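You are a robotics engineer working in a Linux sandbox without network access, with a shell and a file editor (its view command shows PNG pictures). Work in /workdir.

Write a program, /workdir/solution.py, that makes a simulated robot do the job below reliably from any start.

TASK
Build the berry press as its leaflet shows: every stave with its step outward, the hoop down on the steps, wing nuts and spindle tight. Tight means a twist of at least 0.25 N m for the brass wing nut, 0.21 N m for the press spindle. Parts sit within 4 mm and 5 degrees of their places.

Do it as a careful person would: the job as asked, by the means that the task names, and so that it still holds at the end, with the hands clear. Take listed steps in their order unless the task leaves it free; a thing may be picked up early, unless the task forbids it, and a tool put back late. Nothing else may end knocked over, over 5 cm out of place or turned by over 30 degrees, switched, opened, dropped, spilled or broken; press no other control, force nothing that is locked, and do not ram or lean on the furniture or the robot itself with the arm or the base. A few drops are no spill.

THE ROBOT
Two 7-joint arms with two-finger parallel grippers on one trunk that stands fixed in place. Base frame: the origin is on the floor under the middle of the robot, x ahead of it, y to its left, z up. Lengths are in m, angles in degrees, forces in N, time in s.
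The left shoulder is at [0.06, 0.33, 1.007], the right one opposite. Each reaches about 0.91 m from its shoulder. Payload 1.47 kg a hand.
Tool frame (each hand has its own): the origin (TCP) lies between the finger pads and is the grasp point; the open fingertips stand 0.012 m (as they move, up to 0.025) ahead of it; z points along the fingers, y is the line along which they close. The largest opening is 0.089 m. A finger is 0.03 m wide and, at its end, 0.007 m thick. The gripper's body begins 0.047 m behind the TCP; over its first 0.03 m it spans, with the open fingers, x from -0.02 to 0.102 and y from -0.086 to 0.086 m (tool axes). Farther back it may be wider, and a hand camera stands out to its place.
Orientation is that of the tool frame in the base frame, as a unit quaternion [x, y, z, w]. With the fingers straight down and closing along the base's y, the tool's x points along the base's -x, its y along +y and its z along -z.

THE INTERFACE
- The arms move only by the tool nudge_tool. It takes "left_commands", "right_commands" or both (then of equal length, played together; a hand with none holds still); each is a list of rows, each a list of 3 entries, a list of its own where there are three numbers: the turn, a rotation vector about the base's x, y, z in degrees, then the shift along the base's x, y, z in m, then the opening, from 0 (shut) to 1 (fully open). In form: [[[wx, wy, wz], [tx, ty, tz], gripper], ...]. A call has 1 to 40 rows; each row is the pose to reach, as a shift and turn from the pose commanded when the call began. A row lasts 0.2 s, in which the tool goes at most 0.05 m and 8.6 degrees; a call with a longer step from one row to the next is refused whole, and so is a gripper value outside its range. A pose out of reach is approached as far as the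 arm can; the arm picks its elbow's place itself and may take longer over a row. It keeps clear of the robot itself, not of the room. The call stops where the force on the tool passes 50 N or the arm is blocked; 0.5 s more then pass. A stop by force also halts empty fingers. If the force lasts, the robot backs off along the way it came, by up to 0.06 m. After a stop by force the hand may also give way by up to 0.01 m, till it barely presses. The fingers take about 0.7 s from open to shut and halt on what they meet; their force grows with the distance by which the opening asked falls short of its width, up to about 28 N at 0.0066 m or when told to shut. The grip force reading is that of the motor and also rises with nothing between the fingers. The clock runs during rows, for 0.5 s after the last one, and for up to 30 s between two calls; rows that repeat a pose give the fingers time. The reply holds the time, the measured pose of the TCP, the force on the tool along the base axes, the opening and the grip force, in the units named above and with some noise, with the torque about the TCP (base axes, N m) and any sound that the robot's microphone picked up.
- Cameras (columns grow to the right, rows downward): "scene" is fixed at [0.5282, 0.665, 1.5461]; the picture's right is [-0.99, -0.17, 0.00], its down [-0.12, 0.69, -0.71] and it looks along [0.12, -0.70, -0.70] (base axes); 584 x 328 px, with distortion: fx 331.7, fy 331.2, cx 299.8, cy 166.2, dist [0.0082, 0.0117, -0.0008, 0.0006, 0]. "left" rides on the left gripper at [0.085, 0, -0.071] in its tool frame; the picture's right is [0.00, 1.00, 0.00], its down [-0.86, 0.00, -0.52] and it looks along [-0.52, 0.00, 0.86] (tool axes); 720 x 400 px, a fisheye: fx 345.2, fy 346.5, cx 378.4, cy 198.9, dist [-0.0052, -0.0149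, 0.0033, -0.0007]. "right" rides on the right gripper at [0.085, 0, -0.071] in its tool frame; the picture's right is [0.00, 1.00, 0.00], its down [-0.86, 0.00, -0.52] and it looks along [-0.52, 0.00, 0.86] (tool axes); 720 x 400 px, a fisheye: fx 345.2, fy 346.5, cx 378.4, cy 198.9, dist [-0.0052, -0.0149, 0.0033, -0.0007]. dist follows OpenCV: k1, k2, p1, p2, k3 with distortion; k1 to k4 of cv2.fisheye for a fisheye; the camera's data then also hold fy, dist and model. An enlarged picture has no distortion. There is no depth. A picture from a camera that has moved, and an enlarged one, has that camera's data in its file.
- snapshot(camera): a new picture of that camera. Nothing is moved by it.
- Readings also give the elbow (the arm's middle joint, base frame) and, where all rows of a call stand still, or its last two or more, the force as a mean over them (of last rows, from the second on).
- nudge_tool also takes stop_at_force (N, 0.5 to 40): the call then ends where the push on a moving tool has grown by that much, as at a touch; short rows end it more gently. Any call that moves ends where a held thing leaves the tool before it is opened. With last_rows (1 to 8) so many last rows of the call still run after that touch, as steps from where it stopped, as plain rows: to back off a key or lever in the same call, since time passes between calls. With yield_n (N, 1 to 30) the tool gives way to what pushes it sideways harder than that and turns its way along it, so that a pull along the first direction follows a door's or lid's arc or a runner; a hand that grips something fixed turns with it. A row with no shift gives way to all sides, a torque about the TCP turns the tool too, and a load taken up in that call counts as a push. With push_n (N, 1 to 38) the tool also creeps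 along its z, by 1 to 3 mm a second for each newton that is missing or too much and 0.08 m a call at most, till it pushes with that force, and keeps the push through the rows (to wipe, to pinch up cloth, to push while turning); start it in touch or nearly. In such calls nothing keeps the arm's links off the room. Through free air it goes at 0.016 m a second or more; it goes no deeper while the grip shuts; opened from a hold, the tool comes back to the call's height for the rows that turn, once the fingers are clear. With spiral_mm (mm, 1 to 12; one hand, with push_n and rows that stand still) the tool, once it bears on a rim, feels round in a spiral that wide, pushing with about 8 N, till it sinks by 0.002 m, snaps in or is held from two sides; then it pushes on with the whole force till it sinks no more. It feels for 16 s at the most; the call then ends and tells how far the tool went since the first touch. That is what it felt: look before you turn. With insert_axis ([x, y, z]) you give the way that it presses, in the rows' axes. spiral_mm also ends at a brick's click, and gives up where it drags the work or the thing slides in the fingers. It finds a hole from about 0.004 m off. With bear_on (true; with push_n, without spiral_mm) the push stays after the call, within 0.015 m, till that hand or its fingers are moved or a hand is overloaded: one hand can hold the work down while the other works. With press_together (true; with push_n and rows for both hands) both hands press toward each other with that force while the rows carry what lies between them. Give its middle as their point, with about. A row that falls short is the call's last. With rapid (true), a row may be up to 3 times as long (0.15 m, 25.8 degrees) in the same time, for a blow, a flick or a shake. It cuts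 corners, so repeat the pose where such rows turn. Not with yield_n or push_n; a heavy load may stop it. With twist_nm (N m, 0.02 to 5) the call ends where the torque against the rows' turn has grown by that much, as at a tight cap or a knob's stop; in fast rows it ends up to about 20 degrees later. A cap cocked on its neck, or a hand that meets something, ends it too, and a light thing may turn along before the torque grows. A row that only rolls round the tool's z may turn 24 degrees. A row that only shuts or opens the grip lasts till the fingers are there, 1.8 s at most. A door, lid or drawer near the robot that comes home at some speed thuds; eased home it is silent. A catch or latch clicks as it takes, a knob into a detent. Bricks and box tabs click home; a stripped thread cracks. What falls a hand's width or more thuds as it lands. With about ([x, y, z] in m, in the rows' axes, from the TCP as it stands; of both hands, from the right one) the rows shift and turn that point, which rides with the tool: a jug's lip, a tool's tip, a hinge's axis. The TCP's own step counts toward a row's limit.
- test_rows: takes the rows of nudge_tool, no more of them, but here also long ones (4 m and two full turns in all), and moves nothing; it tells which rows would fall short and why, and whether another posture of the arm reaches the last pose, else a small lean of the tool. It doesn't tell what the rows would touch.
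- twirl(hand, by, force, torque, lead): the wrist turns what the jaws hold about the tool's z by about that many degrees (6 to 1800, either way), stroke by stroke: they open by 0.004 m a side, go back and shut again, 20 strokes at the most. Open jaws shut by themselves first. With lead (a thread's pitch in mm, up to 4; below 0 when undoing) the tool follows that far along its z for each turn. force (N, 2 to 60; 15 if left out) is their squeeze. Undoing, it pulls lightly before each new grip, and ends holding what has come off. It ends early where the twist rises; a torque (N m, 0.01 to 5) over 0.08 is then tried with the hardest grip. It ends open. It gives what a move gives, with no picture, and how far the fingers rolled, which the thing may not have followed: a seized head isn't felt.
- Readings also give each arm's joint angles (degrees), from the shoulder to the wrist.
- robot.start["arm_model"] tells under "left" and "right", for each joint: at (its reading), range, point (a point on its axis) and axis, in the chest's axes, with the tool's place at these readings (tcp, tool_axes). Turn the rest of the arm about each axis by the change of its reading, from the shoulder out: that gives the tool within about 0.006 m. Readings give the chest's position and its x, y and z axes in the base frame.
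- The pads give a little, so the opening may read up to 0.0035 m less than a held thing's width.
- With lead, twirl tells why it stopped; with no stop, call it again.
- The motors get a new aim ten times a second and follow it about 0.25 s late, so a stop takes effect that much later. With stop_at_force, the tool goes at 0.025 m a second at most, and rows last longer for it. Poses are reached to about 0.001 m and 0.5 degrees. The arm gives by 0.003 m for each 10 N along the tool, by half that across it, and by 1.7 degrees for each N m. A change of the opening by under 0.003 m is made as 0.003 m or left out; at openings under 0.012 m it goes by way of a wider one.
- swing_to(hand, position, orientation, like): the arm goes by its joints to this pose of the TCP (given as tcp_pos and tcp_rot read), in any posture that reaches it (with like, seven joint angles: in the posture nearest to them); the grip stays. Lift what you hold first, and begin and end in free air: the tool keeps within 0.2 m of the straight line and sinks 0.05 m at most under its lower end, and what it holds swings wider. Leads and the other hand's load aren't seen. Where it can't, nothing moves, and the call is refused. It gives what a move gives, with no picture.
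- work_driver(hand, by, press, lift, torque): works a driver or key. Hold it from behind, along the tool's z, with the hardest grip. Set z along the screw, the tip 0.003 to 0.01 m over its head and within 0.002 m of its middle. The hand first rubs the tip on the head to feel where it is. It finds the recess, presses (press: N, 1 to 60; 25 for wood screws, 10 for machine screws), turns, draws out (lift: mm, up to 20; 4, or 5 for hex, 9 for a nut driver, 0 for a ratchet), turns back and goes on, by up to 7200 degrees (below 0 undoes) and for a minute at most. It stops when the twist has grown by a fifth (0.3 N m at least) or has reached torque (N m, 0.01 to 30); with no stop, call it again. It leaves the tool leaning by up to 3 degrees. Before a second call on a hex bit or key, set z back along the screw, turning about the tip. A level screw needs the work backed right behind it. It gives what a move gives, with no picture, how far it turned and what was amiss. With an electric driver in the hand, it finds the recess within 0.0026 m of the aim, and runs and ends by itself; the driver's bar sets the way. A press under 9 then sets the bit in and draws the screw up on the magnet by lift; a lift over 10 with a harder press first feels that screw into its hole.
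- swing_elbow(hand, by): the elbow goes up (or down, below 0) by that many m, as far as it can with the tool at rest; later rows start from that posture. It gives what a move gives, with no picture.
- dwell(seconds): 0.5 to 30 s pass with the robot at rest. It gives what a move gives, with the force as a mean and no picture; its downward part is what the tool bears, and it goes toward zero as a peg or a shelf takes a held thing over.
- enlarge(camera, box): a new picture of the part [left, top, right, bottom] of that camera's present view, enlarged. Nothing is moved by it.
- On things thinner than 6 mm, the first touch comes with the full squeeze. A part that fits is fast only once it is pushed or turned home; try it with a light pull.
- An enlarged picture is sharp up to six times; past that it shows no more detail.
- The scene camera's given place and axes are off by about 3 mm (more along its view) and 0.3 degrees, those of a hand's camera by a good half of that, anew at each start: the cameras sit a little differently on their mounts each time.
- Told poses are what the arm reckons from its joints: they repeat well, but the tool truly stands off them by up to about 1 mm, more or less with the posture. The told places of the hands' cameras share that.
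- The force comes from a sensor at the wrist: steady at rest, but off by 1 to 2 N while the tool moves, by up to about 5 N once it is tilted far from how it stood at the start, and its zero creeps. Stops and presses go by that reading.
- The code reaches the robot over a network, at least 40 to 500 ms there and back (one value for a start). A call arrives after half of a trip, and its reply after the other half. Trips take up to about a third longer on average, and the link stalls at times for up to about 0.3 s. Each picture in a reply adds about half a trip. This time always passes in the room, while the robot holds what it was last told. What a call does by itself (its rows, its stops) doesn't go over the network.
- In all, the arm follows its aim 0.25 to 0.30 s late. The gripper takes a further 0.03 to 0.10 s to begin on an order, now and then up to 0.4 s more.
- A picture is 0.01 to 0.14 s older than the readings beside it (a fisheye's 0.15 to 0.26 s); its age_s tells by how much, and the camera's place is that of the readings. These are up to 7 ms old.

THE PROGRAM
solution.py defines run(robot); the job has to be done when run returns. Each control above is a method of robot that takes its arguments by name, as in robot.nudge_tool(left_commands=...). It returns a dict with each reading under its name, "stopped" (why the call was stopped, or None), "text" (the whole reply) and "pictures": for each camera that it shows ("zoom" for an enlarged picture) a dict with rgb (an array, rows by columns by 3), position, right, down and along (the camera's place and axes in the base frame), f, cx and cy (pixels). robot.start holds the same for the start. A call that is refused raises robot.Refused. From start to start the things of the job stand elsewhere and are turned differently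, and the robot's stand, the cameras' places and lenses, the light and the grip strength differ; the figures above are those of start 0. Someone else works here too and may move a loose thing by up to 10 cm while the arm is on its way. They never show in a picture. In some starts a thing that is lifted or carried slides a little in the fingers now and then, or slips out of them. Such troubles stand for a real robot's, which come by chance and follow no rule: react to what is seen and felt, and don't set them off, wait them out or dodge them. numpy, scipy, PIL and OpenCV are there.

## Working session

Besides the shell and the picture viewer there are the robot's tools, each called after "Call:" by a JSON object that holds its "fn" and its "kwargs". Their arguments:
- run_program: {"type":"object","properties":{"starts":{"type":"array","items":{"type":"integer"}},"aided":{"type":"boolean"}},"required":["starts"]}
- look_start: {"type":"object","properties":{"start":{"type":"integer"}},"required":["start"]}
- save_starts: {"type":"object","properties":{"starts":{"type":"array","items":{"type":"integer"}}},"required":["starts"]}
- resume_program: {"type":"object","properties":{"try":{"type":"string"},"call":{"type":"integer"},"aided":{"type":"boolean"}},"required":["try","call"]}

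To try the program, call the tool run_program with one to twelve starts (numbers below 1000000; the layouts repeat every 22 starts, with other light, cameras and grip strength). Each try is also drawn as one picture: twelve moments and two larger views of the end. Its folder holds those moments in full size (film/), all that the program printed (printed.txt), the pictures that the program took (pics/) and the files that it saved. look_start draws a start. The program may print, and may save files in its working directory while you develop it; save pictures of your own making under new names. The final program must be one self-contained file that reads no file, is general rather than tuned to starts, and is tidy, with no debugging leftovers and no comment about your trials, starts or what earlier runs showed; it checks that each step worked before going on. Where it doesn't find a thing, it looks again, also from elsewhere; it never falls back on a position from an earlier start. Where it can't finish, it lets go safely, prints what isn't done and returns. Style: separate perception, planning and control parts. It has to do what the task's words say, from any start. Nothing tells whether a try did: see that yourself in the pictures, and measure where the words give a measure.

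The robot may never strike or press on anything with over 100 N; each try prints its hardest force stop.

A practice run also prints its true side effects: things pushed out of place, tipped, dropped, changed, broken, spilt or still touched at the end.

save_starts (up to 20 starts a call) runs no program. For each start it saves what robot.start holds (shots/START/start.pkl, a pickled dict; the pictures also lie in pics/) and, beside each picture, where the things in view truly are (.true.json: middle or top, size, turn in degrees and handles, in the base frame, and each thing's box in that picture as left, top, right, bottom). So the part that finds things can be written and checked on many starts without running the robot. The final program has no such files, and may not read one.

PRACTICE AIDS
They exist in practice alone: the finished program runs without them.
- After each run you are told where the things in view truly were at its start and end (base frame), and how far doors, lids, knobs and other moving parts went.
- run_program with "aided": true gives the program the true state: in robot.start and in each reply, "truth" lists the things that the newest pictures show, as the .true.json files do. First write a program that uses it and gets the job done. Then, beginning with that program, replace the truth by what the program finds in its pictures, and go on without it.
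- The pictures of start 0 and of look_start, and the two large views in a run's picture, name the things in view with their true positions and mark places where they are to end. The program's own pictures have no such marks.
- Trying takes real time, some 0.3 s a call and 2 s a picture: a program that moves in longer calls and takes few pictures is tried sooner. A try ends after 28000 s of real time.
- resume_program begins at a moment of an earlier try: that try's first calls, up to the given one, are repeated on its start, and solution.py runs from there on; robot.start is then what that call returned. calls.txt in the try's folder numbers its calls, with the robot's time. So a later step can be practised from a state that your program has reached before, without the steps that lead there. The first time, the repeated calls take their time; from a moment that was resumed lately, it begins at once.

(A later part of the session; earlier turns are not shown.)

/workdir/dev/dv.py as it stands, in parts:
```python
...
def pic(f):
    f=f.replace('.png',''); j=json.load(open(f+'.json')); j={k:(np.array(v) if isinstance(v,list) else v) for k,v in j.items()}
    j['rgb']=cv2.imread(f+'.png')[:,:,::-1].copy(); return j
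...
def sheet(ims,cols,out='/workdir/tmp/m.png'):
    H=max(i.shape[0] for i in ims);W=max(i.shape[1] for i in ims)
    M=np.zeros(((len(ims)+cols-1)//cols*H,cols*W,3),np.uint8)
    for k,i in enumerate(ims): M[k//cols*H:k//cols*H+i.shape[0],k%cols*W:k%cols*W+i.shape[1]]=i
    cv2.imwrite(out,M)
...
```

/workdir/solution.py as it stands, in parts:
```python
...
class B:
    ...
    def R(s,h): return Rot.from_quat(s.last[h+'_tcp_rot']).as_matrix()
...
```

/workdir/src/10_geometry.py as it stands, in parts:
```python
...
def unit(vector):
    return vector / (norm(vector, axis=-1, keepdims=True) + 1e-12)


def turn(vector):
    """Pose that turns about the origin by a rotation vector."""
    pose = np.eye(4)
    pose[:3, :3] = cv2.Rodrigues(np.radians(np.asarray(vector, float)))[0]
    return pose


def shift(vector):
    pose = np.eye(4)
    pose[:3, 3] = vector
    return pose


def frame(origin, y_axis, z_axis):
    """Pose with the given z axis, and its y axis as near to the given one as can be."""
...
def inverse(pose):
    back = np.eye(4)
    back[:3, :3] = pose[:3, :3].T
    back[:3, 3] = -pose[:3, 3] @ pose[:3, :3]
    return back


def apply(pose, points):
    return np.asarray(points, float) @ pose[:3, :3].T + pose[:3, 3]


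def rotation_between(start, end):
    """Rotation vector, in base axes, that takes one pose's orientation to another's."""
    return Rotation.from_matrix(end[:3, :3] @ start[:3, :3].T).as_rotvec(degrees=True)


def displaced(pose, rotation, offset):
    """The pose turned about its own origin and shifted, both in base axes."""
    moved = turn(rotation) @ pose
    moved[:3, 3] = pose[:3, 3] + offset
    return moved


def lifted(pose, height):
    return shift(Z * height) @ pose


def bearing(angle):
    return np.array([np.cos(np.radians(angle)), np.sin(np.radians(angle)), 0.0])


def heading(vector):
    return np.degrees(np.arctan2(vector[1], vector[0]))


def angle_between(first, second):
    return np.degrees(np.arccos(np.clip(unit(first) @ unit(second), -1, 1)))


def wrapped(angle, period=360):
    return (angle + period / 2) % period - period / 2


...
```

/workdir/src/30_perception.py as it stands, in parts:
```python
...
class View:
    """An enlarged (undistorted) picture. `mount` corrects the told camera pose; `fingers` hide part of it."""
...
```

View /workdir/tmp/m.png

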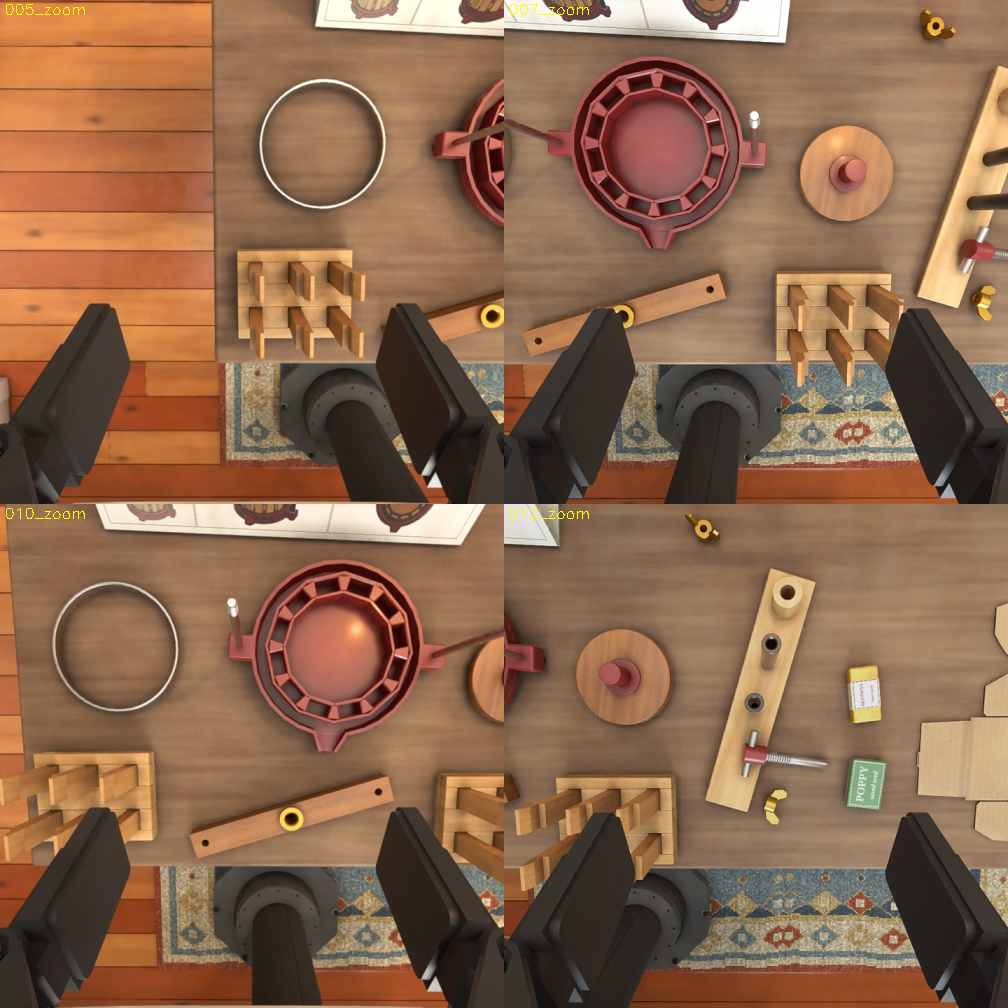

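```bash
cd /workdir; cat > tmp/a.py <<'E'
exec(open('/workdir/dev/dv.py').read())
import pickle
for s in (0,3,7,9,16,23,60):
    st=pickle.load(open(f'shots/{s}/start.pkl','rb')); print(s,st['chest position'],st['left_tcp_pos'],st['right_tcp_pos'],st['left_joint angles'],st['right_joint angles'])
print([k for k in st])
p=pic('runs/006_start15/pics/004_zoom'); print(p['f'],p['cx'],p['cy'])
for i in (4,5,7,8,11,12,14,15,21,23,24,26,30,32,35,36,40,43,45,49,51):
    q=pic('runs/006_start15/pics/%03d_zoom'%i); print(i,round(q['f']),round(q['cx']),round(q['cy']),np.round(q['position'],3),end=' | ')
a=pic('runs/009_start22/pics/012_zoom')['rgb'][400:,:,::-1]; b=p['rgb'][400:,:,::-1]
g=lambda i:cv2.resize((255*(i/255.)**.5).astype(np.uint8),None,fx=1.7,fy=1.7,interpolation=cv2.INTER_CUBIC)
sheet([g(a),g(b)],1)
E
python tmp/a.py
```

```text
0 [-0.0001, 0.0, 1.0071] [0.4578, 0.0683, 1.0307] [0.395, -0.2404, 1.0905] [29.1, -0.5, 4.2, 107.0, 0.0, 73.5, -146.7] [76.6, -39.0, -42.1, 119.6, -25.0, 91.3, -139.1]
3 [0.0002, 0.0003, 1.007] [0.4335, 0.1613, 1.0611] [0.4264, -0.1779, 1.056] [39.9, -13.9, -13.7, 115.5, -3.4, 78.0, -152.7] [83.4, -27.3, -48.9, 118.1, -20.5, 81.1, -139.2]
7 [-0.0, -0.0001, 1.0069] [0.4302, 0.1704, 1.0725] [0.398, -0.2363, 1.0878] [39.3, -15.2, -13.8, 114.9, -3.6, 79.9, -153.4] [77.0, -38.2, -42.6, 119.5, -24.8, 90.5, -139.1]
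9 [-0.0, -0.0001, 1.007] [0.3778, 0.1033, 1.0849] [0.4059, -0.2232, 1.1001] [43.6, -17.1, -6.8, 115.0, -2.0, 82.1, -142.6] [79.6, -35.4, -43.7, 115.7, -23.7, 91.3, -139.0]
16 [-0.0001, 0.0, 1.0071] [0.3896, 0.0414, 1.0623] [0.2663, -0.6729, 0.9982] [32.7, -8.2, 7.9, 110.1, 1.1, 78.0, -139.7] [-48.9, -14.6, -9.2, 126.8, -2.4, 67.7, 123.1]
23 [-0.0002, -0.0001, 1.0069] [0.4524, 0.0972, 1.0304] [0.4213, -0.3057, 1.0205] [27.6, -4.4, 2.9, 111.3, 0.2, 73.1, -149.5] [65.5, -37.5, -48.0, 128.7, -27.4, 79.7, -150.7]
60 [-0.0001, 0.0, 1.0069] [0.4623, 0.0229, 1.0738] [0.4491, -0.3847, 1.0328] [26.5, 5.4, 11.5, 93.1, -1.1, 81.5, -141.8] [-62.2, -25.2, 45.2, 122.6, 18.1, 76.4, 155.8]
['stopped', 'text', 't', 'left_tcp_pos', 'left_tcp_rot', 'left_ft_force', 'left_moment', 'left_opening', 'left_grasp_force', 'left_joint angles', 'left_elbow', 'right_tcp_pos', 'right_tcp_rot', 'right_ft_force', 'right_moment', 'right_opening', 'right_grasp_force', 'right_joint angles', 'right_elbow', 'chest position', 'chest axes', 'pictures', 'arm_model']
1689.3 404.4 562.5
4 1689 404 562 [ 5.510e-01 -1.000e-03  1.079e+00] | 5 1324 -84 491 [ 5.510e-01 -1.000e-03  1.079e+00] | 7 730 361 522 [ 0.565 -0.065  1.034] | 8 1878 213 1122 [ 0.565 -0.065  1.034] | 11 674 352 490 [0.603 0.057 1.023] | 12 1925 -61 965 [0.603 0.057 1.024] | 14 730 361 522 [ 0.466 -0.     1.057] | 15 2398 1223 412 [ 0.466 -0.     1.057] | 21 725 429 526 [ 0.685 -0.018  1.071] | 23 2184 515 544 [ 0.685 -0.018  1.071] | 24 723 426 188 [ 0.685 -0.018  1.071] | 26 793 314 563 [ 0.634 -0.039  0.971] | 30 877 358 586 [ 0.589 -0.071  1.003] | 32 878 361 583 [ 0.461 -0.108  0.986] | 35 795 361 560 [ 0.397 -0.237  0.942] | 36 1942 356 787 [ 0.397 -0.237  0.942] | 40 1098 358 622 [ 0.639 -0.199  0.953] | 43 539 361 406 [ 0.567 -0.308  1.043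] | 45 539 358 406 [ 0.679 -0.255  1.043] | 49 539 366 406 [ 0.643 -0.399  1.037] | 51 977 365 604 [ 0.535 -0.389  0.97 ] | 
```

View /workdir/tmp/m.png

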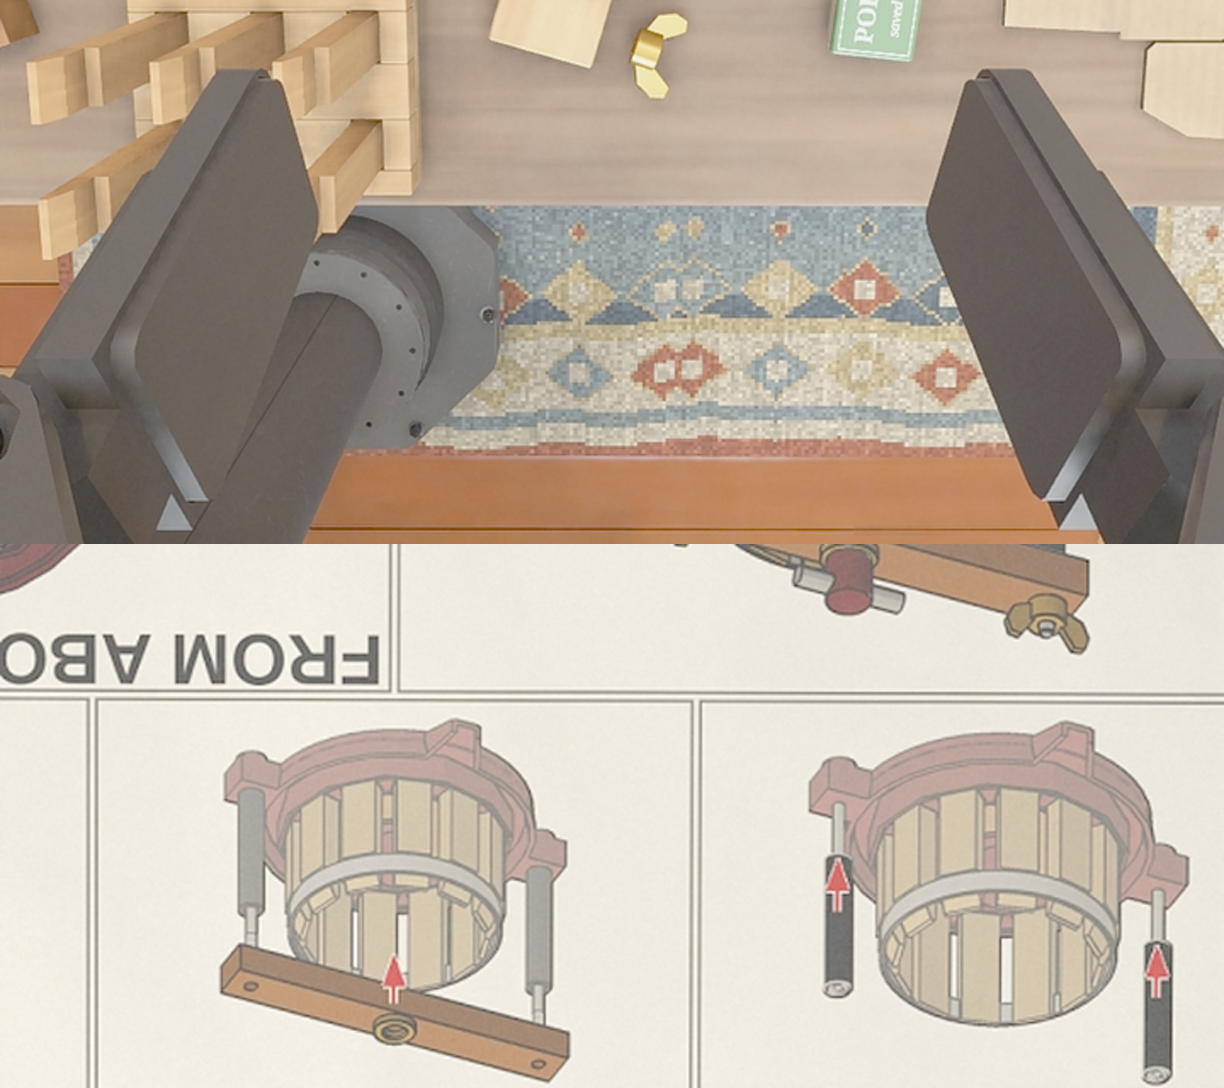

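```bash
cd /workdir; cat > tmp/a.py <<'E'
exec(open('/workdir/dev/dv.py').read())
import pickle
for s in (0,3,7,23,60):
    st=pickle.load(open(f'shots/{s}/start.pkl','rb'))
    for h in ('left','right'):
        T=shift(st[h+'_tcp_pos']); T[:3,:3]=Rotation.from_quat(st[h+'_tcp_rot']).as_matrix()
        p=st['pictures'][h]; C=inverse(T)@frame(p['position'],p['down'],p['along']); print(s,np.round(C[:3,3]*1000,2),np.round(C[:3,2],4),{k:v for k,v in p.items() if k not in('rgb','position','right','down','along')})
E
python tmp/a.py; cat runs/006_start15/pics/011_zoom.json; grep -n "enlarge" runs/006_start15/calls.txt | head -5; head -c 1500 runs/009_start29/printed.txt
```

```text
0 [ 84.4   0.5 -71. ] [-0.5172  0.0009  0.8559] {'f': 345.2, 'cx': 378.4, 'cy': 198.9, 'fy': 346.5, 'dist': array([-0.0052, -0.0149,  0.0033, -0.0007]), 'model': 'fisheye', 'age_s': 0.208}
0 [ 84.1   -1.24 -71.1 ] [-0.5166  0.002   0.8562] {'f': 345.2, 'cx': 378.4, 'cy': 198.9, 'fy': 346.5, 'dist': array([-0.0052, -0.0149,  0.0033, -0.0007]), 'model': 'fisheye', 'age_s': 0.226}
3 [ 84.5   0.2 -71.3] [-0.5155  0.001   0.8569] {'f': 345.2, 'cx': 378.4, 'cy': 198.9, 'fy': 346.5, 'dist': array([-0.0052, -0.0149,  0.0033, -0.0007]), 'model': 'fisheye', 'age_s': 0.195}
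3 [ 84.02  -1.3  -71.44] [-5.150e-01  4.000e-04  8.572e-01] {'f': 345.2, 'cx': 378.4, 'cy': 198.9, 'fy': 346.5, 'dist': array([-0.0052, -0.0149,  0.0033, -0.0007]), 'model': 'fisheye', 'age_s': 0.212}
7 [ 84.2   0.6 -71. ] [-5.167e-01  4.000e-04  8.561e-01] {'f': 345.2, 'cx': 378.4, 'cy': 198.9, 'fy': 346.5, 'dist': array([-0.0052, -0.0149,  0.0033, -0.0007]), 'model': 'fisheye', 'age_s': 0.197}
7 [ 83.86  -1.1  -71.47] [-5.158e-01  2.000e-04  8.567e-01] {'f': 345.2, 'cx': 378.4, 'cy': 198.9, 'fy': 346.5, 'dist': array([-0.0052, -0.0149,  0.0033, -0.0007]), 'model': 'fisheye', 'age_s': 0.228}
23 [ 84.5   0.2 -71.2] [-0.517   0.0013  0.856 ] {'f': 345.2, 'cx': 378.4, 'cy': 198.9, 'fy': 346.5, 'dist': array([-0.0052, -0.0149,  0.0033, -0.0007]), 'model': 'fisheye', 'age_s': 0.23}
23 [ 84.2  -1.4 -71.1] [-0.5181  0.001   0.8553] {'f': 345.2, 'cx': 378.4, 'cy': 198.9, 'fy': 346.5, 'dist': array([-0.0052, -0.0149,  0.0033, -0.0007]), 'model': 'fisheye', 'age_s': 0.235}
60 [ 84.46   0.4  -70.77] [-0.5178 -0.0011  0.8555] {'f': 345.2, 'cx': 378.4, 'cy': 198.9, 'fy': 346.5, 'dist': array([-0.0052, -0.0149,  0.0033, -0.0007]), 'model': 'fisheye', 'age_s': 0.196}
60 [ 84.2   -1.61 -71.  ] [-5.182e-01  6.000e-04  8.553e-01] {'f': 345.2, 'cx': 378.4, 'cy': 198.9, 'fy': 346.5, 'dist': array([-0.0052, -0.0149,  0.0033, -0.0007]), 'model': 'fisheye', 'age_s': 0.231}
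{"position": [0.6029, 0.0568, 1.0234], "right": [0.4146, 0.9101, 0.0018], "down": [0.6801, -0.3111, 0.6639], "along": [0.6048, -0.2739, -0.7479], "f": 674.0, "cx": 352.5, "cy": 489.5, "age_s": 0.246}3:3 6.0 s enlarge
4:4 6.6 s enlarge
6:6 9.2 s enlarge
7:7 9.8 s enlarge
9:9 12.8 s enlarge
None [41.0, -16.1, -27.8, 113.0, -7.4, 81.3, -89.6] [-151.8, -97.9, 25.5, 103.9, 79.1, 154.2, 175.3] [0.048, 0.3729, 1.3009] [0.332, -0.2099, 1.014] 2.3319218158721924
Traceback (most recent call last):
  File "solution.py", line 47, in run
    both(b,cam([0.69,0.33,1.16],180,-25),cam([0.69,-0.13,1.16],-180,-25),12)
    ~~~~^^^^^^^^^^^^^^^^^^^^^^^^^^^^^^^^^^^^^^^^^^^^^^^^^^^^^^^^^^^^^^^^^^^^
  File "solution.py", line 41, in both
    r=b.call('nudge_tool',**cmds); print(r['stopped'],r['left_joint angles'],r['right_joint angles'],r['left_elbow'],r['right_elbow'],b.dt)
  File "solution.py", line 12, in call
    t=time.time(); r=getattr(s.r,name)(**k); s.last.update(r); s.dt=time.time()-t; return r
                     ~~~~~~~~~~~~~~~~~^^^^^
Refused: row 1 steps farther than a row can; nothing moved
```

```bash
cd /workdir; cat > src/40_arm.py <<'E'
# ======================================================================================================================
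# Planning
# ======================================================================================================================

def turns(axis, angles):
    """Rotation matrices about one axis."""
    return Rotation.from_rotvec(np.outer(angles, axis), degrees=True).as_matrix()


def tool_pose(position, yaw=0.0, tilt=0.0):
    """Fingers down and the camera toward the given bearing; a tilt swings the fingers that way, too."""
    return shift(position) @ turn(Z * yaw) @ turn(-Y * tilt) @ turn(X * 180)


class Posture:
    def __init__(self, joints, strain, elbow, wrist):
        self.joints, self.strain, self.elbow, self.wrist = joints, strain, elbow, wrist


class Arm:
    """Inverse kinematics of one arm."""

    UPPER = np.array([0.0525, 0, 0.293])
    FORE = np.array([-0.0775, 0, 0.3425])
    HAND = np.array([-0.076, 0, 0.2468])
    ROLLS = np.arange(-168.0, 169, 4)
    UNROLL = turns(Z, -ROLLS - 180)
    STRAIGHT = 22.9
    LEAST_BEND = 17

    def __init__(self, side, chest):
        self.sign = 1 if side == "left" else -1
        self.shoulder = np.asarray(chest) + [0.06, 0.33 * self.sign, 0]

    def posture(self, pose, roll=None):
        """The easiest elbow-up posture for a tool pose, if need be with the last joint near `roll`; None if out of reach."""
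        hands = pose[:3, :3] @ self.UNROLL
        reach = pose[:3, 3] - hands @ self.HAND - self.shoulder
        length, toward = norm(reach, axis=1), unit(reach)
        upper, fore = norm(self.UPPER), norm(self.FORE)
        bend = np.degrees(np.arccos(np.clip((length ** 2 - upper ** 2 - fore ** 2) / (2 * upper * fore), -1, 1)))
        if bend.max() < self.LEAST_BEND:
            return None
        unbend = turns(Y, -bend - self.STRAIGHT)
        sine, _, cosine = unit(unbend @ self.UPPER + self.FORE).T
        hinge = hands[:, :, 1]
        along = (hinge * toward).sum(1)
        across = unit(hinge - along[:, None] * toward)
        share = -cosine * along / (np.abs(sine) * np.sqrt(1 - along ** 2) + 1e-9)
        possible = (np.abs(share) < 1) & (bend > self.LEAST_BEND) & (bend < 145)
        if roll is not None:
            possible &= np.abs(-self.sign * self.ROLLS - roll) < 70
        best = None
        for branch in (-1, 1):
            swivel = share[:, None] * across + branch * np.sqrt(np.abs(1 - share ** 2))[:, None] * np.cross(toward, across)
            forearm = cosine[:, None] * toward + np.abs(sine)[:, None] * swivel
            under = (toward - cosine[:, None] * forearm) / sine[:, None]
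            elbow_axis = np.cross(forearm, under)
            twist = np.degrees(np.arctan2(-(hinge * under).sum(1), (hinge * elbow_axis).sum(1)))
            nod = np.degrees(np.arctan2(-(hands[:, :, 0] * forearm).sum(1), (hands[:, :, 2] * forearm).sum(1)))
            lean = np.degrees(np.arccos(np.clip((elbow_axis * unit(np.cross(Z, toward))).sum(1), -1, 1)))
            strain = ((lean / 50) ** 2 + (twist / 90) ** 2 + (self.ROLLS / 150) ** 4 + (20 / (bend + 1e-6)) ** 3
                      + (twist / 45) ** 2 * np.exp(-(nod / 20) ** 2))
            strain[~possible | (lean > 75) | (np.abs(twist) > 140) | (nod < -85) | (nod > 160)] = np.inf
            k = strain.argmin()
            if strain[k] < (best.strain if best else np.inf):
                upper_arm = np.column_stack([under[k], elbow_axis[k], forearm[k]]) @ unbend[k]
                joints = np.array([*self._shoulder_angles(upper_arm), bend[k] + self.STRAIGHT, twist[k], nod[k], self.ROLLS[k]])
                joints[::2] *= -self.sign
                best = Posture(joints, strain[k], self.shoulder + upper_arm @ self.UPPER, self.shoulder + reach[k])
        return best

    @staticmethod
    def _shoulder_angles(upper_arm):
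        first, third = heading(upper_arm[:, 2]), heading(upper_arm[2] * [-1, 1, 0])
        second = angle_between(upper_arm[:, 2], Z)
        if abs(first) + abs(third) > 180:
            return wrapped(first + 180), -second, wrapped(third + 180)
        return first, second, third


E
cat > tmp/a.py <<'E'
exec(open('/workdir/dev/dv.py').read())
def fk(a,q):
    q=np.array(q,float); q[::2]*=-a.sign
    R3=(turn(Z*q[0])@turn(Y*q[1])@turn(Z*q[2]))[:3,:3];R4=R3@turn(Y*q[3])[:3,:3];R6=R4@(turn(Z*q[4])@turn(Y*q[5]))[:3,:3]
    T=shift(a.shoulder+R3@a.UPPER+R4@a.FORE+R6@a.HAND);T[:3,:3]=R6@turn(Z*(q[6]+180))[:3,:3];return T
for s in ('left','right'):
    a=Arm(s,[0,0,1.007])
    for p,y,t in [([.6,0,.8],0,0),([.66,0,.95],90,0),([.66,0,.95],-90,0),([.654,.3*a.sign,1.055],0,31),([.6,0,.92],0,90),([.6,0,.92],-30*a.sign,75),([.9,.2*a.sign,.76],0,45),([.6,.3*a.sign,.8],180,0),([.6,.3*a.sign,.8],160,20),([.5,.4*a.sign,1.05],-80*a.sign,60)]:
        T=tool_pose(p,y,t);t0=time.time();P=a.posture(T);dt=time.time()-t0
        print(p,y,t,None if P is None else (P.joints.round(0).tolist(),round(P.strain,2),float(np.abs(fk(a,P.joints)-T).max().round(4))),round(dt*1e3,1))
E
python tmp/a.py
```

```text
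[0.6, 0, 0.8] 0 0 ([31.0, 42.0, 1.0, 84.0, -1.0, 53.0, 32.0], np.float64(0.04), 0.0) 0.8
[0.66, 0, 0.95] 90 0 ([33.0, 51.0, -10.0, 44.0, 8.0, 85.0, 116.0], np.float64(1.22), 0.0) 0.5
[0.66, 0, 0.95] -90 0 ([27.0, 51.0, 4.0, 44.0, -3.0, 85.0, -60.0], np.float64(0.85), 0.0) 0.6
[0.654, 0.3, 1.055] 0 31 ([42.0, 2.0, -40.0, 113.0, -1.0, 35.0, 4.0], np.float64(0.01), 0.0) 0.7
[0.6, 0, 0.92] 0 90 ([43.0, 54.0, 8.0, 106.0, 49.0, -81.0, -20.0], np.float64(0.33), 0.0) 0.7
[0.6, 0, 0.92] -30 75 ([34.0, 34.0, -1.0, 130.0, 3.0, -59.0, -0.0], np.float64(0.01), 0.0) 0.7
[0.9, 0.2, 0.76] 0 45 ([14.0, 79.0, -10.0, 46.0, -5.0, 12.0, 20.0], np.float64(0.7), 0.0) 0.7
[0.6, 0.3, 0.8] 180 0 ([-36.0, 34.0, 43.0, 110.0, -31.0, 48.0, -156.0], np.float64(1.51), 0.0) 0.7
[0.6, 0.3, 0.8] 160 20 ([26.0, 44.0, -28.0, 86.0, 13.0, 74.0, 156.0], np.float64(1.37), 0.0) 0.7
[0.5, 0.4, 1.05] -80 60 ([-103.0, 19.0, 76.0, 112.0, 39.0, 85.0, -116.0], np.float64(0.72), 0.0) 0.7
[0.6, 0, 0.8] 0 0 ([31.0, 42.0, 1.0, 84.0, -1.0, 53.0, 32.0], np.float64(0.04), 0.0) 0.7
[0.66, 0, 0.95] 90 0 ([27.0, 51.0, 4.0, 44.0, -3.0, 85.0, -60.0], np.float64(0.85), 0.0) 0.7
[0.66, 0, 0.95] -90 0 ([33.0, 51.0, -10.0, 44.0, 8.0, 85.0, 116.0], np.float64(1.22), 0.0) 0.7
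[0.654, -0.3, 1.055] 0 31 ([42.0, 2.0, -40.0, 113.0, -1.0, 35.0, 4.0], np.float64(0.01), 0.0) 0.7
[0.6, 0, 0.92] 0 90 ([43.0, 54.0, 8.0, 106.0, 49.0, -81.0, -20.0], np.float64(0.33), 0.0) 0.7
[0.6, 0, 0.92] 30 75 ([34.0, 34.0, -1.0, 130.0, 3.0, -59.0, 0.0], np.float64(0.01), 0.0) 0.7
[0.9, -0.2, 0.76] 0 45 ([14.0, 79.0, -10.0, 46.0, -5.0, 12.0, 20.0], np.float64(0.7), 0.0) 0.6
[0.6, -0.3, 0.8] 180 0 ([-36.0, 34.0, 43.0, 110.0, -31.0, 48.0, -156.0], np.float64(1.51), 0.0) 0.7
[0.6, -0.3, 0.8] 160 20 ([-20.0, 43.0, 26.0, 87.0, -10.0, 73.0, -152.0], np.float64(1.22), 0.0) 0.7
[0.5, -0.4, 1.05] 80 60 ([-103.0, 19.0, 76.0, 112.0, 39.0, 85.0, -116.0], np.float64(0.72), 0.0) 0.7
```

```bash
cd /workdir; cat > src/50_control.py <<'E'
# ======================================================================================================================
# Control
# ======================================================================================================================

FULL_OPENING = 88.8 * MM
CAMERA = frame([0.085, 0, -0.071], [-0.856, 0, -0.517], [-0.517, 0, 0.856])


def interpolate(start, end, step, angle):
    """Poses from just after `start` up to `end`, no farther apart than the given step and angle."""
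    rotation, offset = rotation_between(start, end), end[:3, 3] - start[:3, 3]
    count = int(max(norm(offset) / step, norm(rotation) / angle)) + 1
    return [displaced(start, rotation * k / count, offset * k / count) for k in range(1, count + 1)]


class Hand:
    """One arm with its gripper and camera."""

    def __init__(self, robot, side, readings):
        self.robot, self.side, self.readings = robot, side, readings
        self.arm = Arm(side, readings["chest position"])
        self.lens = robot.start["pictures"][side]
        self.mount = np.eye(4)
        self.width = FULL_OPENING

    def reading(self, name):
        return np.array(self.readings[f"{self.side}_{name}"])

    @property
    def pose(self):
        return shift(self.reading("tcp_pos")) @ turn(Rotation.from_quat(self.reading("tcp_rot")).as_rotvec(degrees=True))

    def call(self, control, **arguments):
        reply = getattr(self.robot, control)(**arguments)
        self.readings.update(reply)
        return reply

    def rows(self, poses):
        start = self.pose
        grip = float(np.clip(self.width / FULL_OPENING, 0, 1))
        return [[rotation_between(start, pose).tolist(), (pose - start)[:3, 3].tolist(), grip] for pose in poses]

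    def move(self, *targets, step=0.045, **options):
        poses = [self.pose]
        for target in targets:
            poses += interpolate(poses[-1], target, step, 8)
        return self.call("nudge_tool", **{f"{self.side}_commands": self.rows(poses[1:] + poses[-1:] * 2)}, **options)["stopped"]

    def swing(self, pose):
        return self.call("swing_to", hand=self.side, position=pose[:3, 3].tolist(),
                         orientation=Rotation.from_matrix(pose[:3, :3]).as_quat().tolist(),
                         like=self.arm.posture(pose).joints.tolist())["stopped"]

    def look(self, points=None):
        """An enlarged picture of the given points, or of as much as the camera shows."""
        height, width = self.lens["rgb"].shape[:2]
        middle, half = np.array([self.lens["cx"], self.lens["cy"]]), height // 2
        if points is not None:
            local = apply(inverse(self.pose @ CAMERA), points)
            pixels = middle + unit(local[:, :2]) * self.lens["f"] * np.arccos(unit(local)[:, 2:])
            middle, half = (pixels.min(0) + pixels.max(0)) / 2, int(np.clip(np.ptp(pixels, axis=0).max() / 2 + 12, 75, half))
        column, row = np.clip(middle, half, [width - half, height - half]).astype(int).tolist()
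        reply = self.call("enlarge", camera=self.side, box=[column - half, row - half, column + half, row + half])
        return View(reply["pictures"]["zoom"], self.mount)


E
cat > build.sh <<'E'
#!/bin/bash
# usage: build.sh [extra files appended]
cd /workdir; cat src/[1-9]*.py "$@" > solution.py; python -c "import ast;ast.parse(open('/workdir/solution.py').read())"; wc -l solution.py
E
chmod +x build.sh
cat > dev/t_survey.py <<'E'
import time,pickle
def aimed(P,dist,yaw,tilt,off=12):
    T=tool_pose([0,0,0],yaw,tilt); C=T@CAMERA
    d=C[:3,:3]@[0,-np.sin(np.radians(off)),np.cos(np.radians(off))]
    return shift(np.array(P)-dist*d-C[:3,3])@T
def run(robot):
    rd=dict(robot.start); L,R=Hand(robot,'left',rd),Hand(robot,'right',rd)
    def log(h,what,t0,s): print(what,h.side,np.round(h.pose[:3,3],4),h.reading('joint angles'),h.reading('ft_force'),h.reading('opening'),'t',rd['t'],'real %.1f'%(time.time()-t0),s)
    def sw(h,T):
        t0=time.time()
        try: s=h.swing(T); print('  like',h.arm.posture(T).joints.round(0))
        except Exception as e: s='EXC '+str(e)
        log(h,'swing',t0,s)
    def mv(h,*T,**k):
        t0=time.time(); s=h.move(*T,**k); log(h,'move',t0,s)
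    def lk(h,P=None):
        v=h.look(P); D=v.told@inverse(CAMERA); print('  look',np.round((D-h.pose)[:3,3]*1000,1),rotation_between(h.pose,D).round(2))
    cam=lambda y:shift([.69,y,1.16]-(tool_pose([0,0,0],0,31)@CAMERA)[:3,3])@tool_pose([0,0,0],0,31)
    sw(L,cam(.36)); sw(R,cam(-.42))
    for h,ys in((L,(.36,.21,.06)),(R,(-.42,-.27,-.12))):
        for y in ys: mv(h,cam(y)); lk(h)
        mv(h,tool_pose([.5,.42*h.arm.sign,1.03],0,10))
    if 'truth' in robot.start:
        tr=robot.start['truth']; print(tr)
        pickle.dump(tr,open('truth.pkl','wb'))
        T={t['name']:t for t in tr}
        pan=np.array(T['berry press pan']['middle']); yaw=T['berry press pan']['turn']; c=np.array([*pan[:2],TABLE])-.01*bearing(yaw)
        P=c+box((-.13,.13),(-.13,.13),(0,.17))
        for h in (L,R):
            s=h.arm.sign
            for y,t,d in((0,45,.33),(-50*s,60,.33),(-95*s,45,.33),(-140*s,0,.36),(45*s,10,.36),(-25*s,85,.36)):
                A=aimed(c+Z*.05,d,y,t)
                if h.arm.posture(A) is None or A[2,3]<.88: print('skip',y,t,A[:3,3]); continue
                sw(h,lifted(A,.04) if h.arm.posture(lifted(A,.04)) else A); mv(h,A); lk(h,P)
            mv(h,shift([-.05,0,.1])@h.pose); sw(h,tool_pose([.5,.42*s,1.03],0,10))
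        b=np.array(T['oak cross beam']['middle']); by=T['oak cross beam']['turn']
        # beam with the left hand, tilted toward -y
        G=tool_pose(np.array([*b[:2],.768])-.045*bearing(by),by,30)
        L.width=.055; sw(L,lifted(G,.2)); mv(L,lifted(G,.03)); mv(L,G,stop_at_force=10); L.width=0; mv(L,L.pose); mv(L,lifted(L.pose,.25)); mv(L,shift([-.03,.3,0])@L.pose)
        H=tool_pose(c+[-.035,0,.04],90,0)
        R.width=0; sw(R,shift([-.12,0,.22])@H); mv(R,shift([-.12,0,.07])@H,lifted(H,.05),H); mv(R,shift([.6-.015-c[0],0,0])@H,step=.015)
        mv(R,shift([.01,0,0])@R.pose); mv(R,lifted(R.pose,.22)); sw(R,tool_pose([.5,-.42,1.03],0,10))
        G=tool_pose([.74,c[1]+.045,.77],-90,30)
        mv(L,shift([-.03,.15,.24])@G,shift([0,.1,.2])@G,lifted(G,.02)); mv(L,lifted(G,-.005),stop_at_force=5); L.width=.05; mv(L,L.pose); mv(L,shift([0,.1,.2])@G); sw(L,cam(.1)); mv(L,cam(.1)); lk(L)
    print(' '*3000)
E
./build.sh dev/t_survey.py; cat shots/3/pics/000_scene.true.json | head -c 700
```

```text
608 solution.py
{"time_s": 0.0, "things": [{"name": "berry press pan", "centre": [0.765, 0.054, 0.825], "size": [0.252, 0.217, 0.171], "yaw": -94.0, "tilt": 0, "foot_top_z": [0.74, 0.911], "box": [235, 137, 303, 222]}, {"name": "oak stave", "centre": [0.58, 0.371, 0.8], "size": [0.025, 0.014, 0.105], "yaw": 11.0, "tilt": 0, "foot_top_z": [0.748, 0.853], "box": [269, 250, 282, 286]}, {"name": "oak stave", "centre": [0.589, 0.324, 0.8], "size": [0.025, 0.014, 0.105], "yaw": 11.0, "tilt": 0, "foot_top_z": [0.748, 0.853], "box": [275, 237, 288, 271]}, {"name": "oak stave", "centre": [0.598, 0.277, 0.8], "size": [0.025, 0.014, 0.105], "yaw": 11.0, "tilt": 0, "foot_top_z": [0.748, 0.853], "box": [281, 225, 292, 2
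```

```bash
cd /workdir; grep -o "truth.*" runs/006_start15/printed.txt | head -c 300; sed -i "s/\['middle'\]/['centre']/g; s/\['turn'\]/['yaw']/g; s/T={t\['name'\]:t for t in tr}/T={t['name']:t for t in (tr['things'] if isinstance(tr,dict) else tr)}/" dev/t_survey.py; ./build.sh dev/t_survey.py; head -c 600 runs/008_start15/printed.txt; grep -l "oak" runs/*/printed.txt
```

```text
608 solution.py
move left [0.45, 0.3, 1.05] -> [0.4499 0.3007 1.0502] F [0.0, 0.1, -0.2] M [-0.02, -0.02, 0.01] op 0.0887 0.0 q [11.9, -17.1, -6.6, 120.6, -1.9, 76.5, -113.8] None t 2.6 dt 1.5
move left [0.74678442 0.23837007 0.93114364] -> [0.7468 0.2374 0.9313] F [-0.4, 0.4, 0.1] M [-0.06, -0.06, 0.0] op 0.0887 0.0 q [9.6, 45.9, -2.0, 57.2, -1.2, 72.5, -151.4] None t 5.7 dt 1.7
move left [0.76720749 0.25751931 0.93172738] -> [0.76   0.2531 0.9306] F [-0.1, 0.1, 0.0] M [-0.02, -0.02, 0.0] op 0.0887 0.0 q [5.7, 67.5, -3.2, 17.7, 5.9, 94.3, -110.9] None t 9.3 dt 1.7
move left [0.56, 0.05, 0.98] -> [0.5598 0.04runs/004_start0/printed.txt
runs/005_start0/printed.txt
```

Call:
{"fn": "run_program", "kwargs": {"starts": [33,29], "aided": true}}

```text
start 33: the program ran to its end; ended at 87 s after 50 calls; force stops 1, the hardest at 78 N; side effects: none; picture: runs/010_start33/film.png
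truly, at the start (base frame, m): berry press pan middle [0.751, 0.102, 0.825], turned -91.0 degrees; oak stave middle [0.561, 0.401, 0.8], turned -12.0 degrees; oak stave middle [0.551, 0.354, 0.8], turned -12.0 degrees; oak stave middle [0.541, 0.307, 0.8], turned -12.0 degrees; oak stave middle [0.616, 0.39, 0.8], turned -12.0 degrees; oak stave middle [0.606, 0.343, 0.8], turned -12.0 degrees; oak stave middle [0.596, 0.296, 0.8], turned -12.0 degrees; oak stave middle [0.549, -0.088, 0.8], turned 173.0 degrees; oak stave middle [0.543, -0.136, 0.8], turned 173.0 degrees; oak stave middle [0.537, -0.183, 0.8], turned 173.0 degrees; oak stave middle [0.604, -0.095, 0.8], turned 173.0 degrees; oak stave middle [0.598, -0.143, 0.8], turned 173.0 degrees; oak stave middle [0.592, -0.19, 0.8], turned 173.0 degrees; steel hoop middle [0.783, 0.356, 0.748], turned 61.0 degrees; round pressing plate middle [0.729, -0.157, 0.766], turned -7.0 degrees; oak cross beam middle [0.568, 0.085, 0.754], turned -85.0 degrees
truly, at the end (base frame, m): berry press pan middle [0.759, 0.107, 0.825], turned -98.0 degrees; oak stave middle [0.561, 0.401, 0.8], turned -12.0 degrees; oak stave middle [0.551, 0.354, 0.8], turned -12.0 degrees; oak stave middle [0.541, 0.307, 0.8], turned -12.0 degrees; oak stave middle [0.616, 0.39, 0.8], turned -12.0 degrees; oak stave middle [0.606, 0.343, 0.8], turned -12.0 degrees; oak stave middle [0.596, 0.296, 0.8], turned -12.0 degrees; oak stave middle [0.549, -0.088, 0.8], turned 173.0 degrees; oak stave middle [0.543, -0.136, 0.8], turned 173.0 degrees; oak stave middle [0.537, -0.183, 0.8], turned 173.0 degrees; oak stave middle [0.604, -0.095, 0.8], turned 173.0 degrees; oak stave middle [0.598, -0.143, 0.8], turned 173.0 degrees; oak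 stave middle [0.592, -0.19, 0.8], turned 173.0 degrees; steel hoop middle [0.783, 0.356, 0.748], turned 61.0 degrees; round pressing plate middle [0.729, -0.157, 0.766], turned -7.0 degrees; oak cross beam middle [0.545, 0.143, 0.754], turned -84.0 degrees

start 29: the program ran to its end; ended at 107 s after 50 calls; force stops 1, the hardest at 233 N; side effects: none; picture: runs/010_start29/film.png
truly, at the start (base frame, m): berry press pan middle [0.739, 0.107, 0.825], turned -81.0 degrees; oak stave middle [0.551, 0.404, 0.8], turned 8.0 degrees; oak stave middle [0.558, 0.356, 0.8], turned 8.0 degrees; oak stave middle [0.565, 0.309, 0.8], turned 8.0 degrees; oak stave middle [0.607, 0.412, 0.8], turned 8.0 degrees; oak stave middle [0.614, 0.364, 0.8], turned 8.0 degrees; oak stave middle [0.62, 0.317, 0.8], turned 8.0 degrees; oak stave middle [0.55, -0.08, 0.8], turned -174.0 degrees; oak stave middle [0.554, -0.128, 0.8], turned -174.0 degrees; oak stave middle [0.559, -0.176, 0.8], turned -174.0 degrees; oak stave middle [0.605, -0.075, 0.8], turned -174.0 degrees; oak stave middle [0.61, -0.122, 0.8], turned -174.0 degrees; oak stave middle [0.615, -0.17, 0.8], turned -174.0 degrees; steel hoop middle [0.777, 0.365, 0.748], turned 15.0 degrees; round pressing plate middle [0.829, -0.125, 0.766], turned 157.0 degrees; oak cross beam middle [0.566, 0.119, 0.754], turned -93.0 degrees
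truly, at the end (base frame, m): berry press pan middle [0.732, 0.118, 0.825], turned -70.0 degrees; oak stave middle [0.551, 0.404, 0.8], turned 8.0 degrees; oak stave middle [0.558, 0.356, 0.8], turned 8.0 degrees; oak stave middle [0.565, 0.309, 0.8], turned 8.0 degrees; oak stave middle [0.607, 0.412, 0.8], turned 8.0 degrees; oak stave middle [0.614, 0.364, 0.8], turned 8.0 degrees; oak stave middle [0.62, 0.317, 0.8], turned 8.0 degrees; oak stave middle [0.55, -0.08, 0.8], turned -174.0 degrees; oak stave middle [0.554, -0.128, 0.8], turned -174.0 degrees; oak stave middle [0.559, -0.176, 0.8], turned -174.0 degrees; oak stave middle [0.605, -0.075, 0.8], turned -174.0 degrees; oak stave middle [0.61, -0.122, 0.8], turned -174.0 degrees; oak stave middle [0.615, -0.17, 0.8], turned -174.0 degrees; steel hoop middle [0.777, 0.365, 0.748], turned 15.0 degrees; round pressing plate middle [0.829, -0.125, 0.766], turned 157.0 degrees; oak cross beam middle [0.54, 0.121, 0.754], turned -93.0 degrees
```

```bash
cd /workdir; cut -c1-210 runs/010_start29/printed.txt | tr -s ' ' | head -80
```

```text
 like [-45. 2. 42. 113. 1. 35. -4.]
swing left [0.6537 0.36 1.0549] [-26.7 1.4 23.6 113. 1.6 35. -4.2] [-0.4 0. 0.2] 0.0889 t 3.6 real 1.5 None
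 like [-58. 4. 50. 112. 4. 35. -12.]
swing right [ 0.6539 -0.4195 1.055 ] [-58.8 4. 50.1 111.4 3.3 35.6 -11.8] [-0.1 -0.1 -0.1] 0.0889 t 7.5 real 1.6 None
move left [0.6535 0.3599 1.0553] [-26.8 1.3 23.6 113.3 2.5 34.6 -4.8] [-0.6 -0.3 0.3] 0.0889 t 9.0 real 0.7 None
 look [-0.5 -0.3 -0.3] [ 0.08 -0.03 -0.11]
move left [0.654 0.2105 1.0551] [-16. 4.2 29.7 109.9 -14.5 36.8 22. ] [-0.7 0.2 0.1] 0.0889 t 11.8 real 0.9 None
 look [-0.3 -0.2 -0.1] [ 0.03 0. -0.14]
move left [0.6536 0.0597 1.0552] [ 0.9 16.5 31.6 94.5 -32.7 47.5 46.7] [-0.3 -0.3 0.3] 0.0889 t 14.5 real 0.9 None
 look [-0.4 -0.1 -0. ] [ 0.02 0. -0.08]
move left [0.5002 0.4203 1.0304] [-24.8 -13.3 11.2 122.7 5.4 60.9 -16.1] [-0.2 -0.2 -0.1] 0.0889 t 18.4 real 1.3 None
move right [ 0.6539 -0.4201 1.0554] [-58.7 3.8 49.9 111.6 3. 35.2 -11.7] [-0.2 -0.1 0. ] 0.0889 t 20.0 real 0.6 None
 look [-0.9 1.3 0.1] [ 0.01 0.01 -0.1 ]
move right [ 0.6535 -0.2704 1.0554] [-46.8 2.8 54. 112.4 -9.3 35.5 12.7] [-0.2 -0.1 0.1] 0.0889 t 22.9 real 0.9 None
 look [-1.1 1.4 -0.2] [ 0.05 0.08 -0.07]
move right [ 0.6542 -0.1196 1.0553] [-26.7 15.3 54.9 101. -35.8 45.7 44. ] [-0.1 -0.1 0. ] 0.0889 t 25.6 real 0.9 None
 look [-0.9 1. -0.4] [-0.08 0.01 -0.07]
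move right [ 0.4992 -0.42 1.0302] [-48.1 -16. 31.8 123.1 12.9 61.5 -21.8] [ 0. 0.1 -0.3] 0.0889 t 29.2 real 1.2 None
[{'name': 'berry press pan', 'centre': [0.739, 0.107, 0.825], 'size': [0.252, 0.217, 0.171], 'yaw': -81.0, 'tilt': 0, 'foot_top_z': [0.74, 0.911]}, {'name': 'oak stave', 'centre': [0.551, 0.404, 0.8], 'size': [
 like [-54. -20. 77. 133. -3. 11. 32.]
swing left [0.5835 0.1162 1.0163] [-54.6 -20.1 77.1 132.6 -3.2 11.2 32.2] [-0.2 -0.1 0.1] 0.0889 t 31.8 real 1.0 None
move left [0.583 0.1178 0.977 ] [-64.9 -20.4 87.8 135.7 -4.8 4.2 34.7] [-0.5 -0.3 0.2] 0.0889 t 33.4 real 0.8 None
 look [-0.3 -0.5 -0.2] [ 0.03 -0.02 -0.09]
 like [ 19. 36. -47. 109. -83. -75. 52.]
swing left [0.6109 0.2681 0.9701] [ 16.9 34. -44.3 109.9 -84.1 -73.1 51.4] [-0.4 0.7 -2. ] 0.0889 t 37.8 real 1.6 None
move left [0.6103 0.2675 0.9306] [ 14.7 38.5 -41.3 111.3 -80.7 -74. 45.9] [-0.4 0.9 -1.9] 0.0889 t 39.3 real 0.8 None
 look [-0.2 -0.3 -0.2] [-0.03 -0.01 0. ]
skip -95 45 [0.75084757 0.2701758 0.97662285]
skip -140 0 [0.71217052 0.09567692 1.05911824]
skip 45 10 [0.72735821 0.10679944 1.06075687]
skip -25 85 [0.49706502 0.22896355 0.84631099]
move left [0.5605 0.2675 1.0307] [ 22.8 19.3 -49.9 117.2 -94.3 -70.3 56.5] [-0.5 0.9 -2.1] 0.0889 t 42.0 real 0.8 None
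 like [ -5. -13. -7. 123. 0. 60. -12.]
swing left [0.4995 0.4198 1.0304] [ -3.2 -13.5 -8.5 123.2 0.2 60.4 -12.1] [-0.1 -0.1 0. ] 0.0889 t 45.8 real 1.5 None
 like [ 78. 26. -37. 95. -29. 35. 68.]
swing right [0.5838 0.1176 1.017 ] [ 76.8 26.3 -36. 94.4 -30.2 35.5 68.6] [-0.6 0. 0.4] 0.0889 t 49.4 real 1.7 None
move right [0.5837 0.1159 0.976 ] [ 76.6 28.8 -36.3 97.7 -31.5 30.3 72.3] [-0.3 0. 0.2] 0.0889 t 50.9 real 0.6 None
 look [-0.9 1.4 -0.3] [ 0.05 0.01 -0.03]
 like [-42. 37. 71. 130. -6. -15. -36.]
swing right [ 0.6109 -0.034 0.9705] [-42.2 36.4 70.1 130.2 -9.2 -15.2 -33. ] [-0.1 -0.7 -0.3] 0.0889 t 55.4 real 1.6 None
move right [ 0.6105 -0.0337 0.9299] [-36.4 40.1 63.2 130.7 -10. -20.6 -35.6] [-0.3 -0.3 -0.3] 0.0889 t 56.9 real 0.6 None
 look [-1.5 0.2 -0.5] [ 0. 0. -0.14]
skip 95 45 [ 0.75084757 -0.03642203 0.97662285]
skip 140 0 [0.71217052 0.13807685 1.05911824]
skip -45 10 [0.72735821 0.12695433 1.06075687]
skip 25 85 [0.49706502 0.00479022 0.84631099]
move right [ 0.5606 -0.0345 1.0303] [-63.2 27.8 92.2 137.9 -10.4 -11.3 -23.9] [-0.2 -0.2 -0.2] 0.0889 t 59.5 real 0.8 None
 like [ -5. -13. -7. 123. 0. 60. -12.]
swing right [ 0.5005 -0.4199 1.03 ] [ -5.7 -13.2 -6.1 123.1 0.6 60.4 -12. ] [-0.2 0.1 -0.2] 0.0889 t 63.9 real 1.8 None
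 like [-43. 17. 56. 109. 19. 58. -92.]
swing left [0.5685 0.1633 0.9687] [-41.8 16.5 53.9 109. 19.5 58.6 -92.6] [ 0. 0.7 -1.5] 0.0889 t 66.6 real 1.3 None
move left [0.5683 0.1644 0.7971] [-32.6 34.6 44.6 117.7 11.2 34.8 -96.2] [ 0. 0.7 -1.6] 0.0547 t 68.7 real 0.9 None
move left [0.5683 0.1638 0.7681] [-30.8 38.5 42.5 117.6 9.7 31.4 -96.7] [ 0.2 0.7 -1.5] 0.0547 t 71.2 real 1.0 None
move left [0.5682 0.1643 0.769 ] [-30.8 38.4 42.5 117.4 9.7 31.7 -96.6] [-0.5 0.5 1.6] 0.032 t 72.9 real 1.4 None
move left [0.568 0.1642 1.0184] [-42.6 12.9 53.9 103.9 21.1 65.9 -91. ] [ 0.1 0.6 -1.3] 0.0 t 75.2 real 2.1 stopped in row 8 (left hand): the held thing left the tool; the commanded pose is now the measur
move left [0.5382 0.4644 1.0184] [ -62.2 18.4 40.8 92.5 15.1 86.6 -117.2] [ 0. 0.8 -1.6] 0.0 t 77.9 real 1.5 None
swing right [ 0.5003 -0.4197 1.03 ] [ -5.8 -13.3 -6. 123.1 0.5 60.4 -11.9] [-0.1 0. 0.3] 0.0889 t 77.9 real 0.0 EXC 'NoneType' object has no attribute 'joints'
move right [0.6234 0.117 0.843 ] [ 36.2 75. 14.8 18.7 -14.5 86.8 -49. ] [0.3 0.3 0.5] 0.0 t 82.2 real 2.7 None
move right [0.5558 0.1176 0.7922] [ 33.8 50.5 12.6 72.6 -11.6 57.1 -41.9] [ 4.6 -1.2 13.1] 0.0 t 85.1 real 1.9 None
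move right [0.5643 0.1171 0.7919] [ 33.5 52.1 12.6 69.7 -11.4 58.6 -42.8] [ 1.2 -2.8 14.5] 0.0 t 86.7 real 1.5 None
move right [0.56 0.1169 1. ] [ 36.3 48.7 13.7 40.7 -10. 91.4 -45. ] [0. 0.1 0. ] 0.0 t 89.1 real 1.5 None
 like [ -5. -13. -7. 123. 0. 60. -12.]
swing right [ 0.4998 -0.4201 1.0301] [ -1.4 -13.5 -10.3 123.2 -0.2 60.3 -11.6] [0.2 0.3 0. ] 0.0 t 92.0 real 1.6 None
move left [0.7459 0.2211 0.8897] [-19.2 55.5 36.1 60.2 1.1 68. -87.1] [ 0.1 0.8 -1.4] 0.0 t 95.3 real 2.0 stopped in row 12 (left hand): the force on the tool passed its limit at 233 N (the readings are
move left [0.7469 0.22 0.8865] [-19. 55.8 36. 60.1 1. 67.8 -87. ] [ 0.4 0.5 -1.7] 0.0 t 96.9 real 1.0 stopped in row 1 (left hand): the force on the tool changed by as much as was asked; the command
move left [0.7496 0.2265 0.8906] [-18.8 56.1 35.7 58.4 0.7 68.9 -86.9] [8.8 4.9 0.9] 0.049 t 98.9 real 1.3 None
move left [0.7365 0.2559 0.9661] [-21.1 52. 36.8 52.7 2. 79.9 -87.2] [ 0.2 0.7 -1.4] 0.0504 t 100.7 real 1.4 None
 like [ 40. 11. -17. 101. -14. 41. 32.]
swing left [0.6535 0.0998 1.0553] [ 37.6 10.8 -14.6 100.8 -14.4 40.9 32.7] [-0.2 0. 0.1] 0.0504 t 104.2 real 1.9 None
move left [0.6537 0.0998 1.0551] [ 37.6 10.9 -14.5 100.7 -14.3 40.9 32.6] [-0.4 -0.1 0.2] 0.0504 t 105.7 real 0.9 None
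 look [-0.5 -0.5 -0.3] [ 0.01 0.04 -0.14]
 
```

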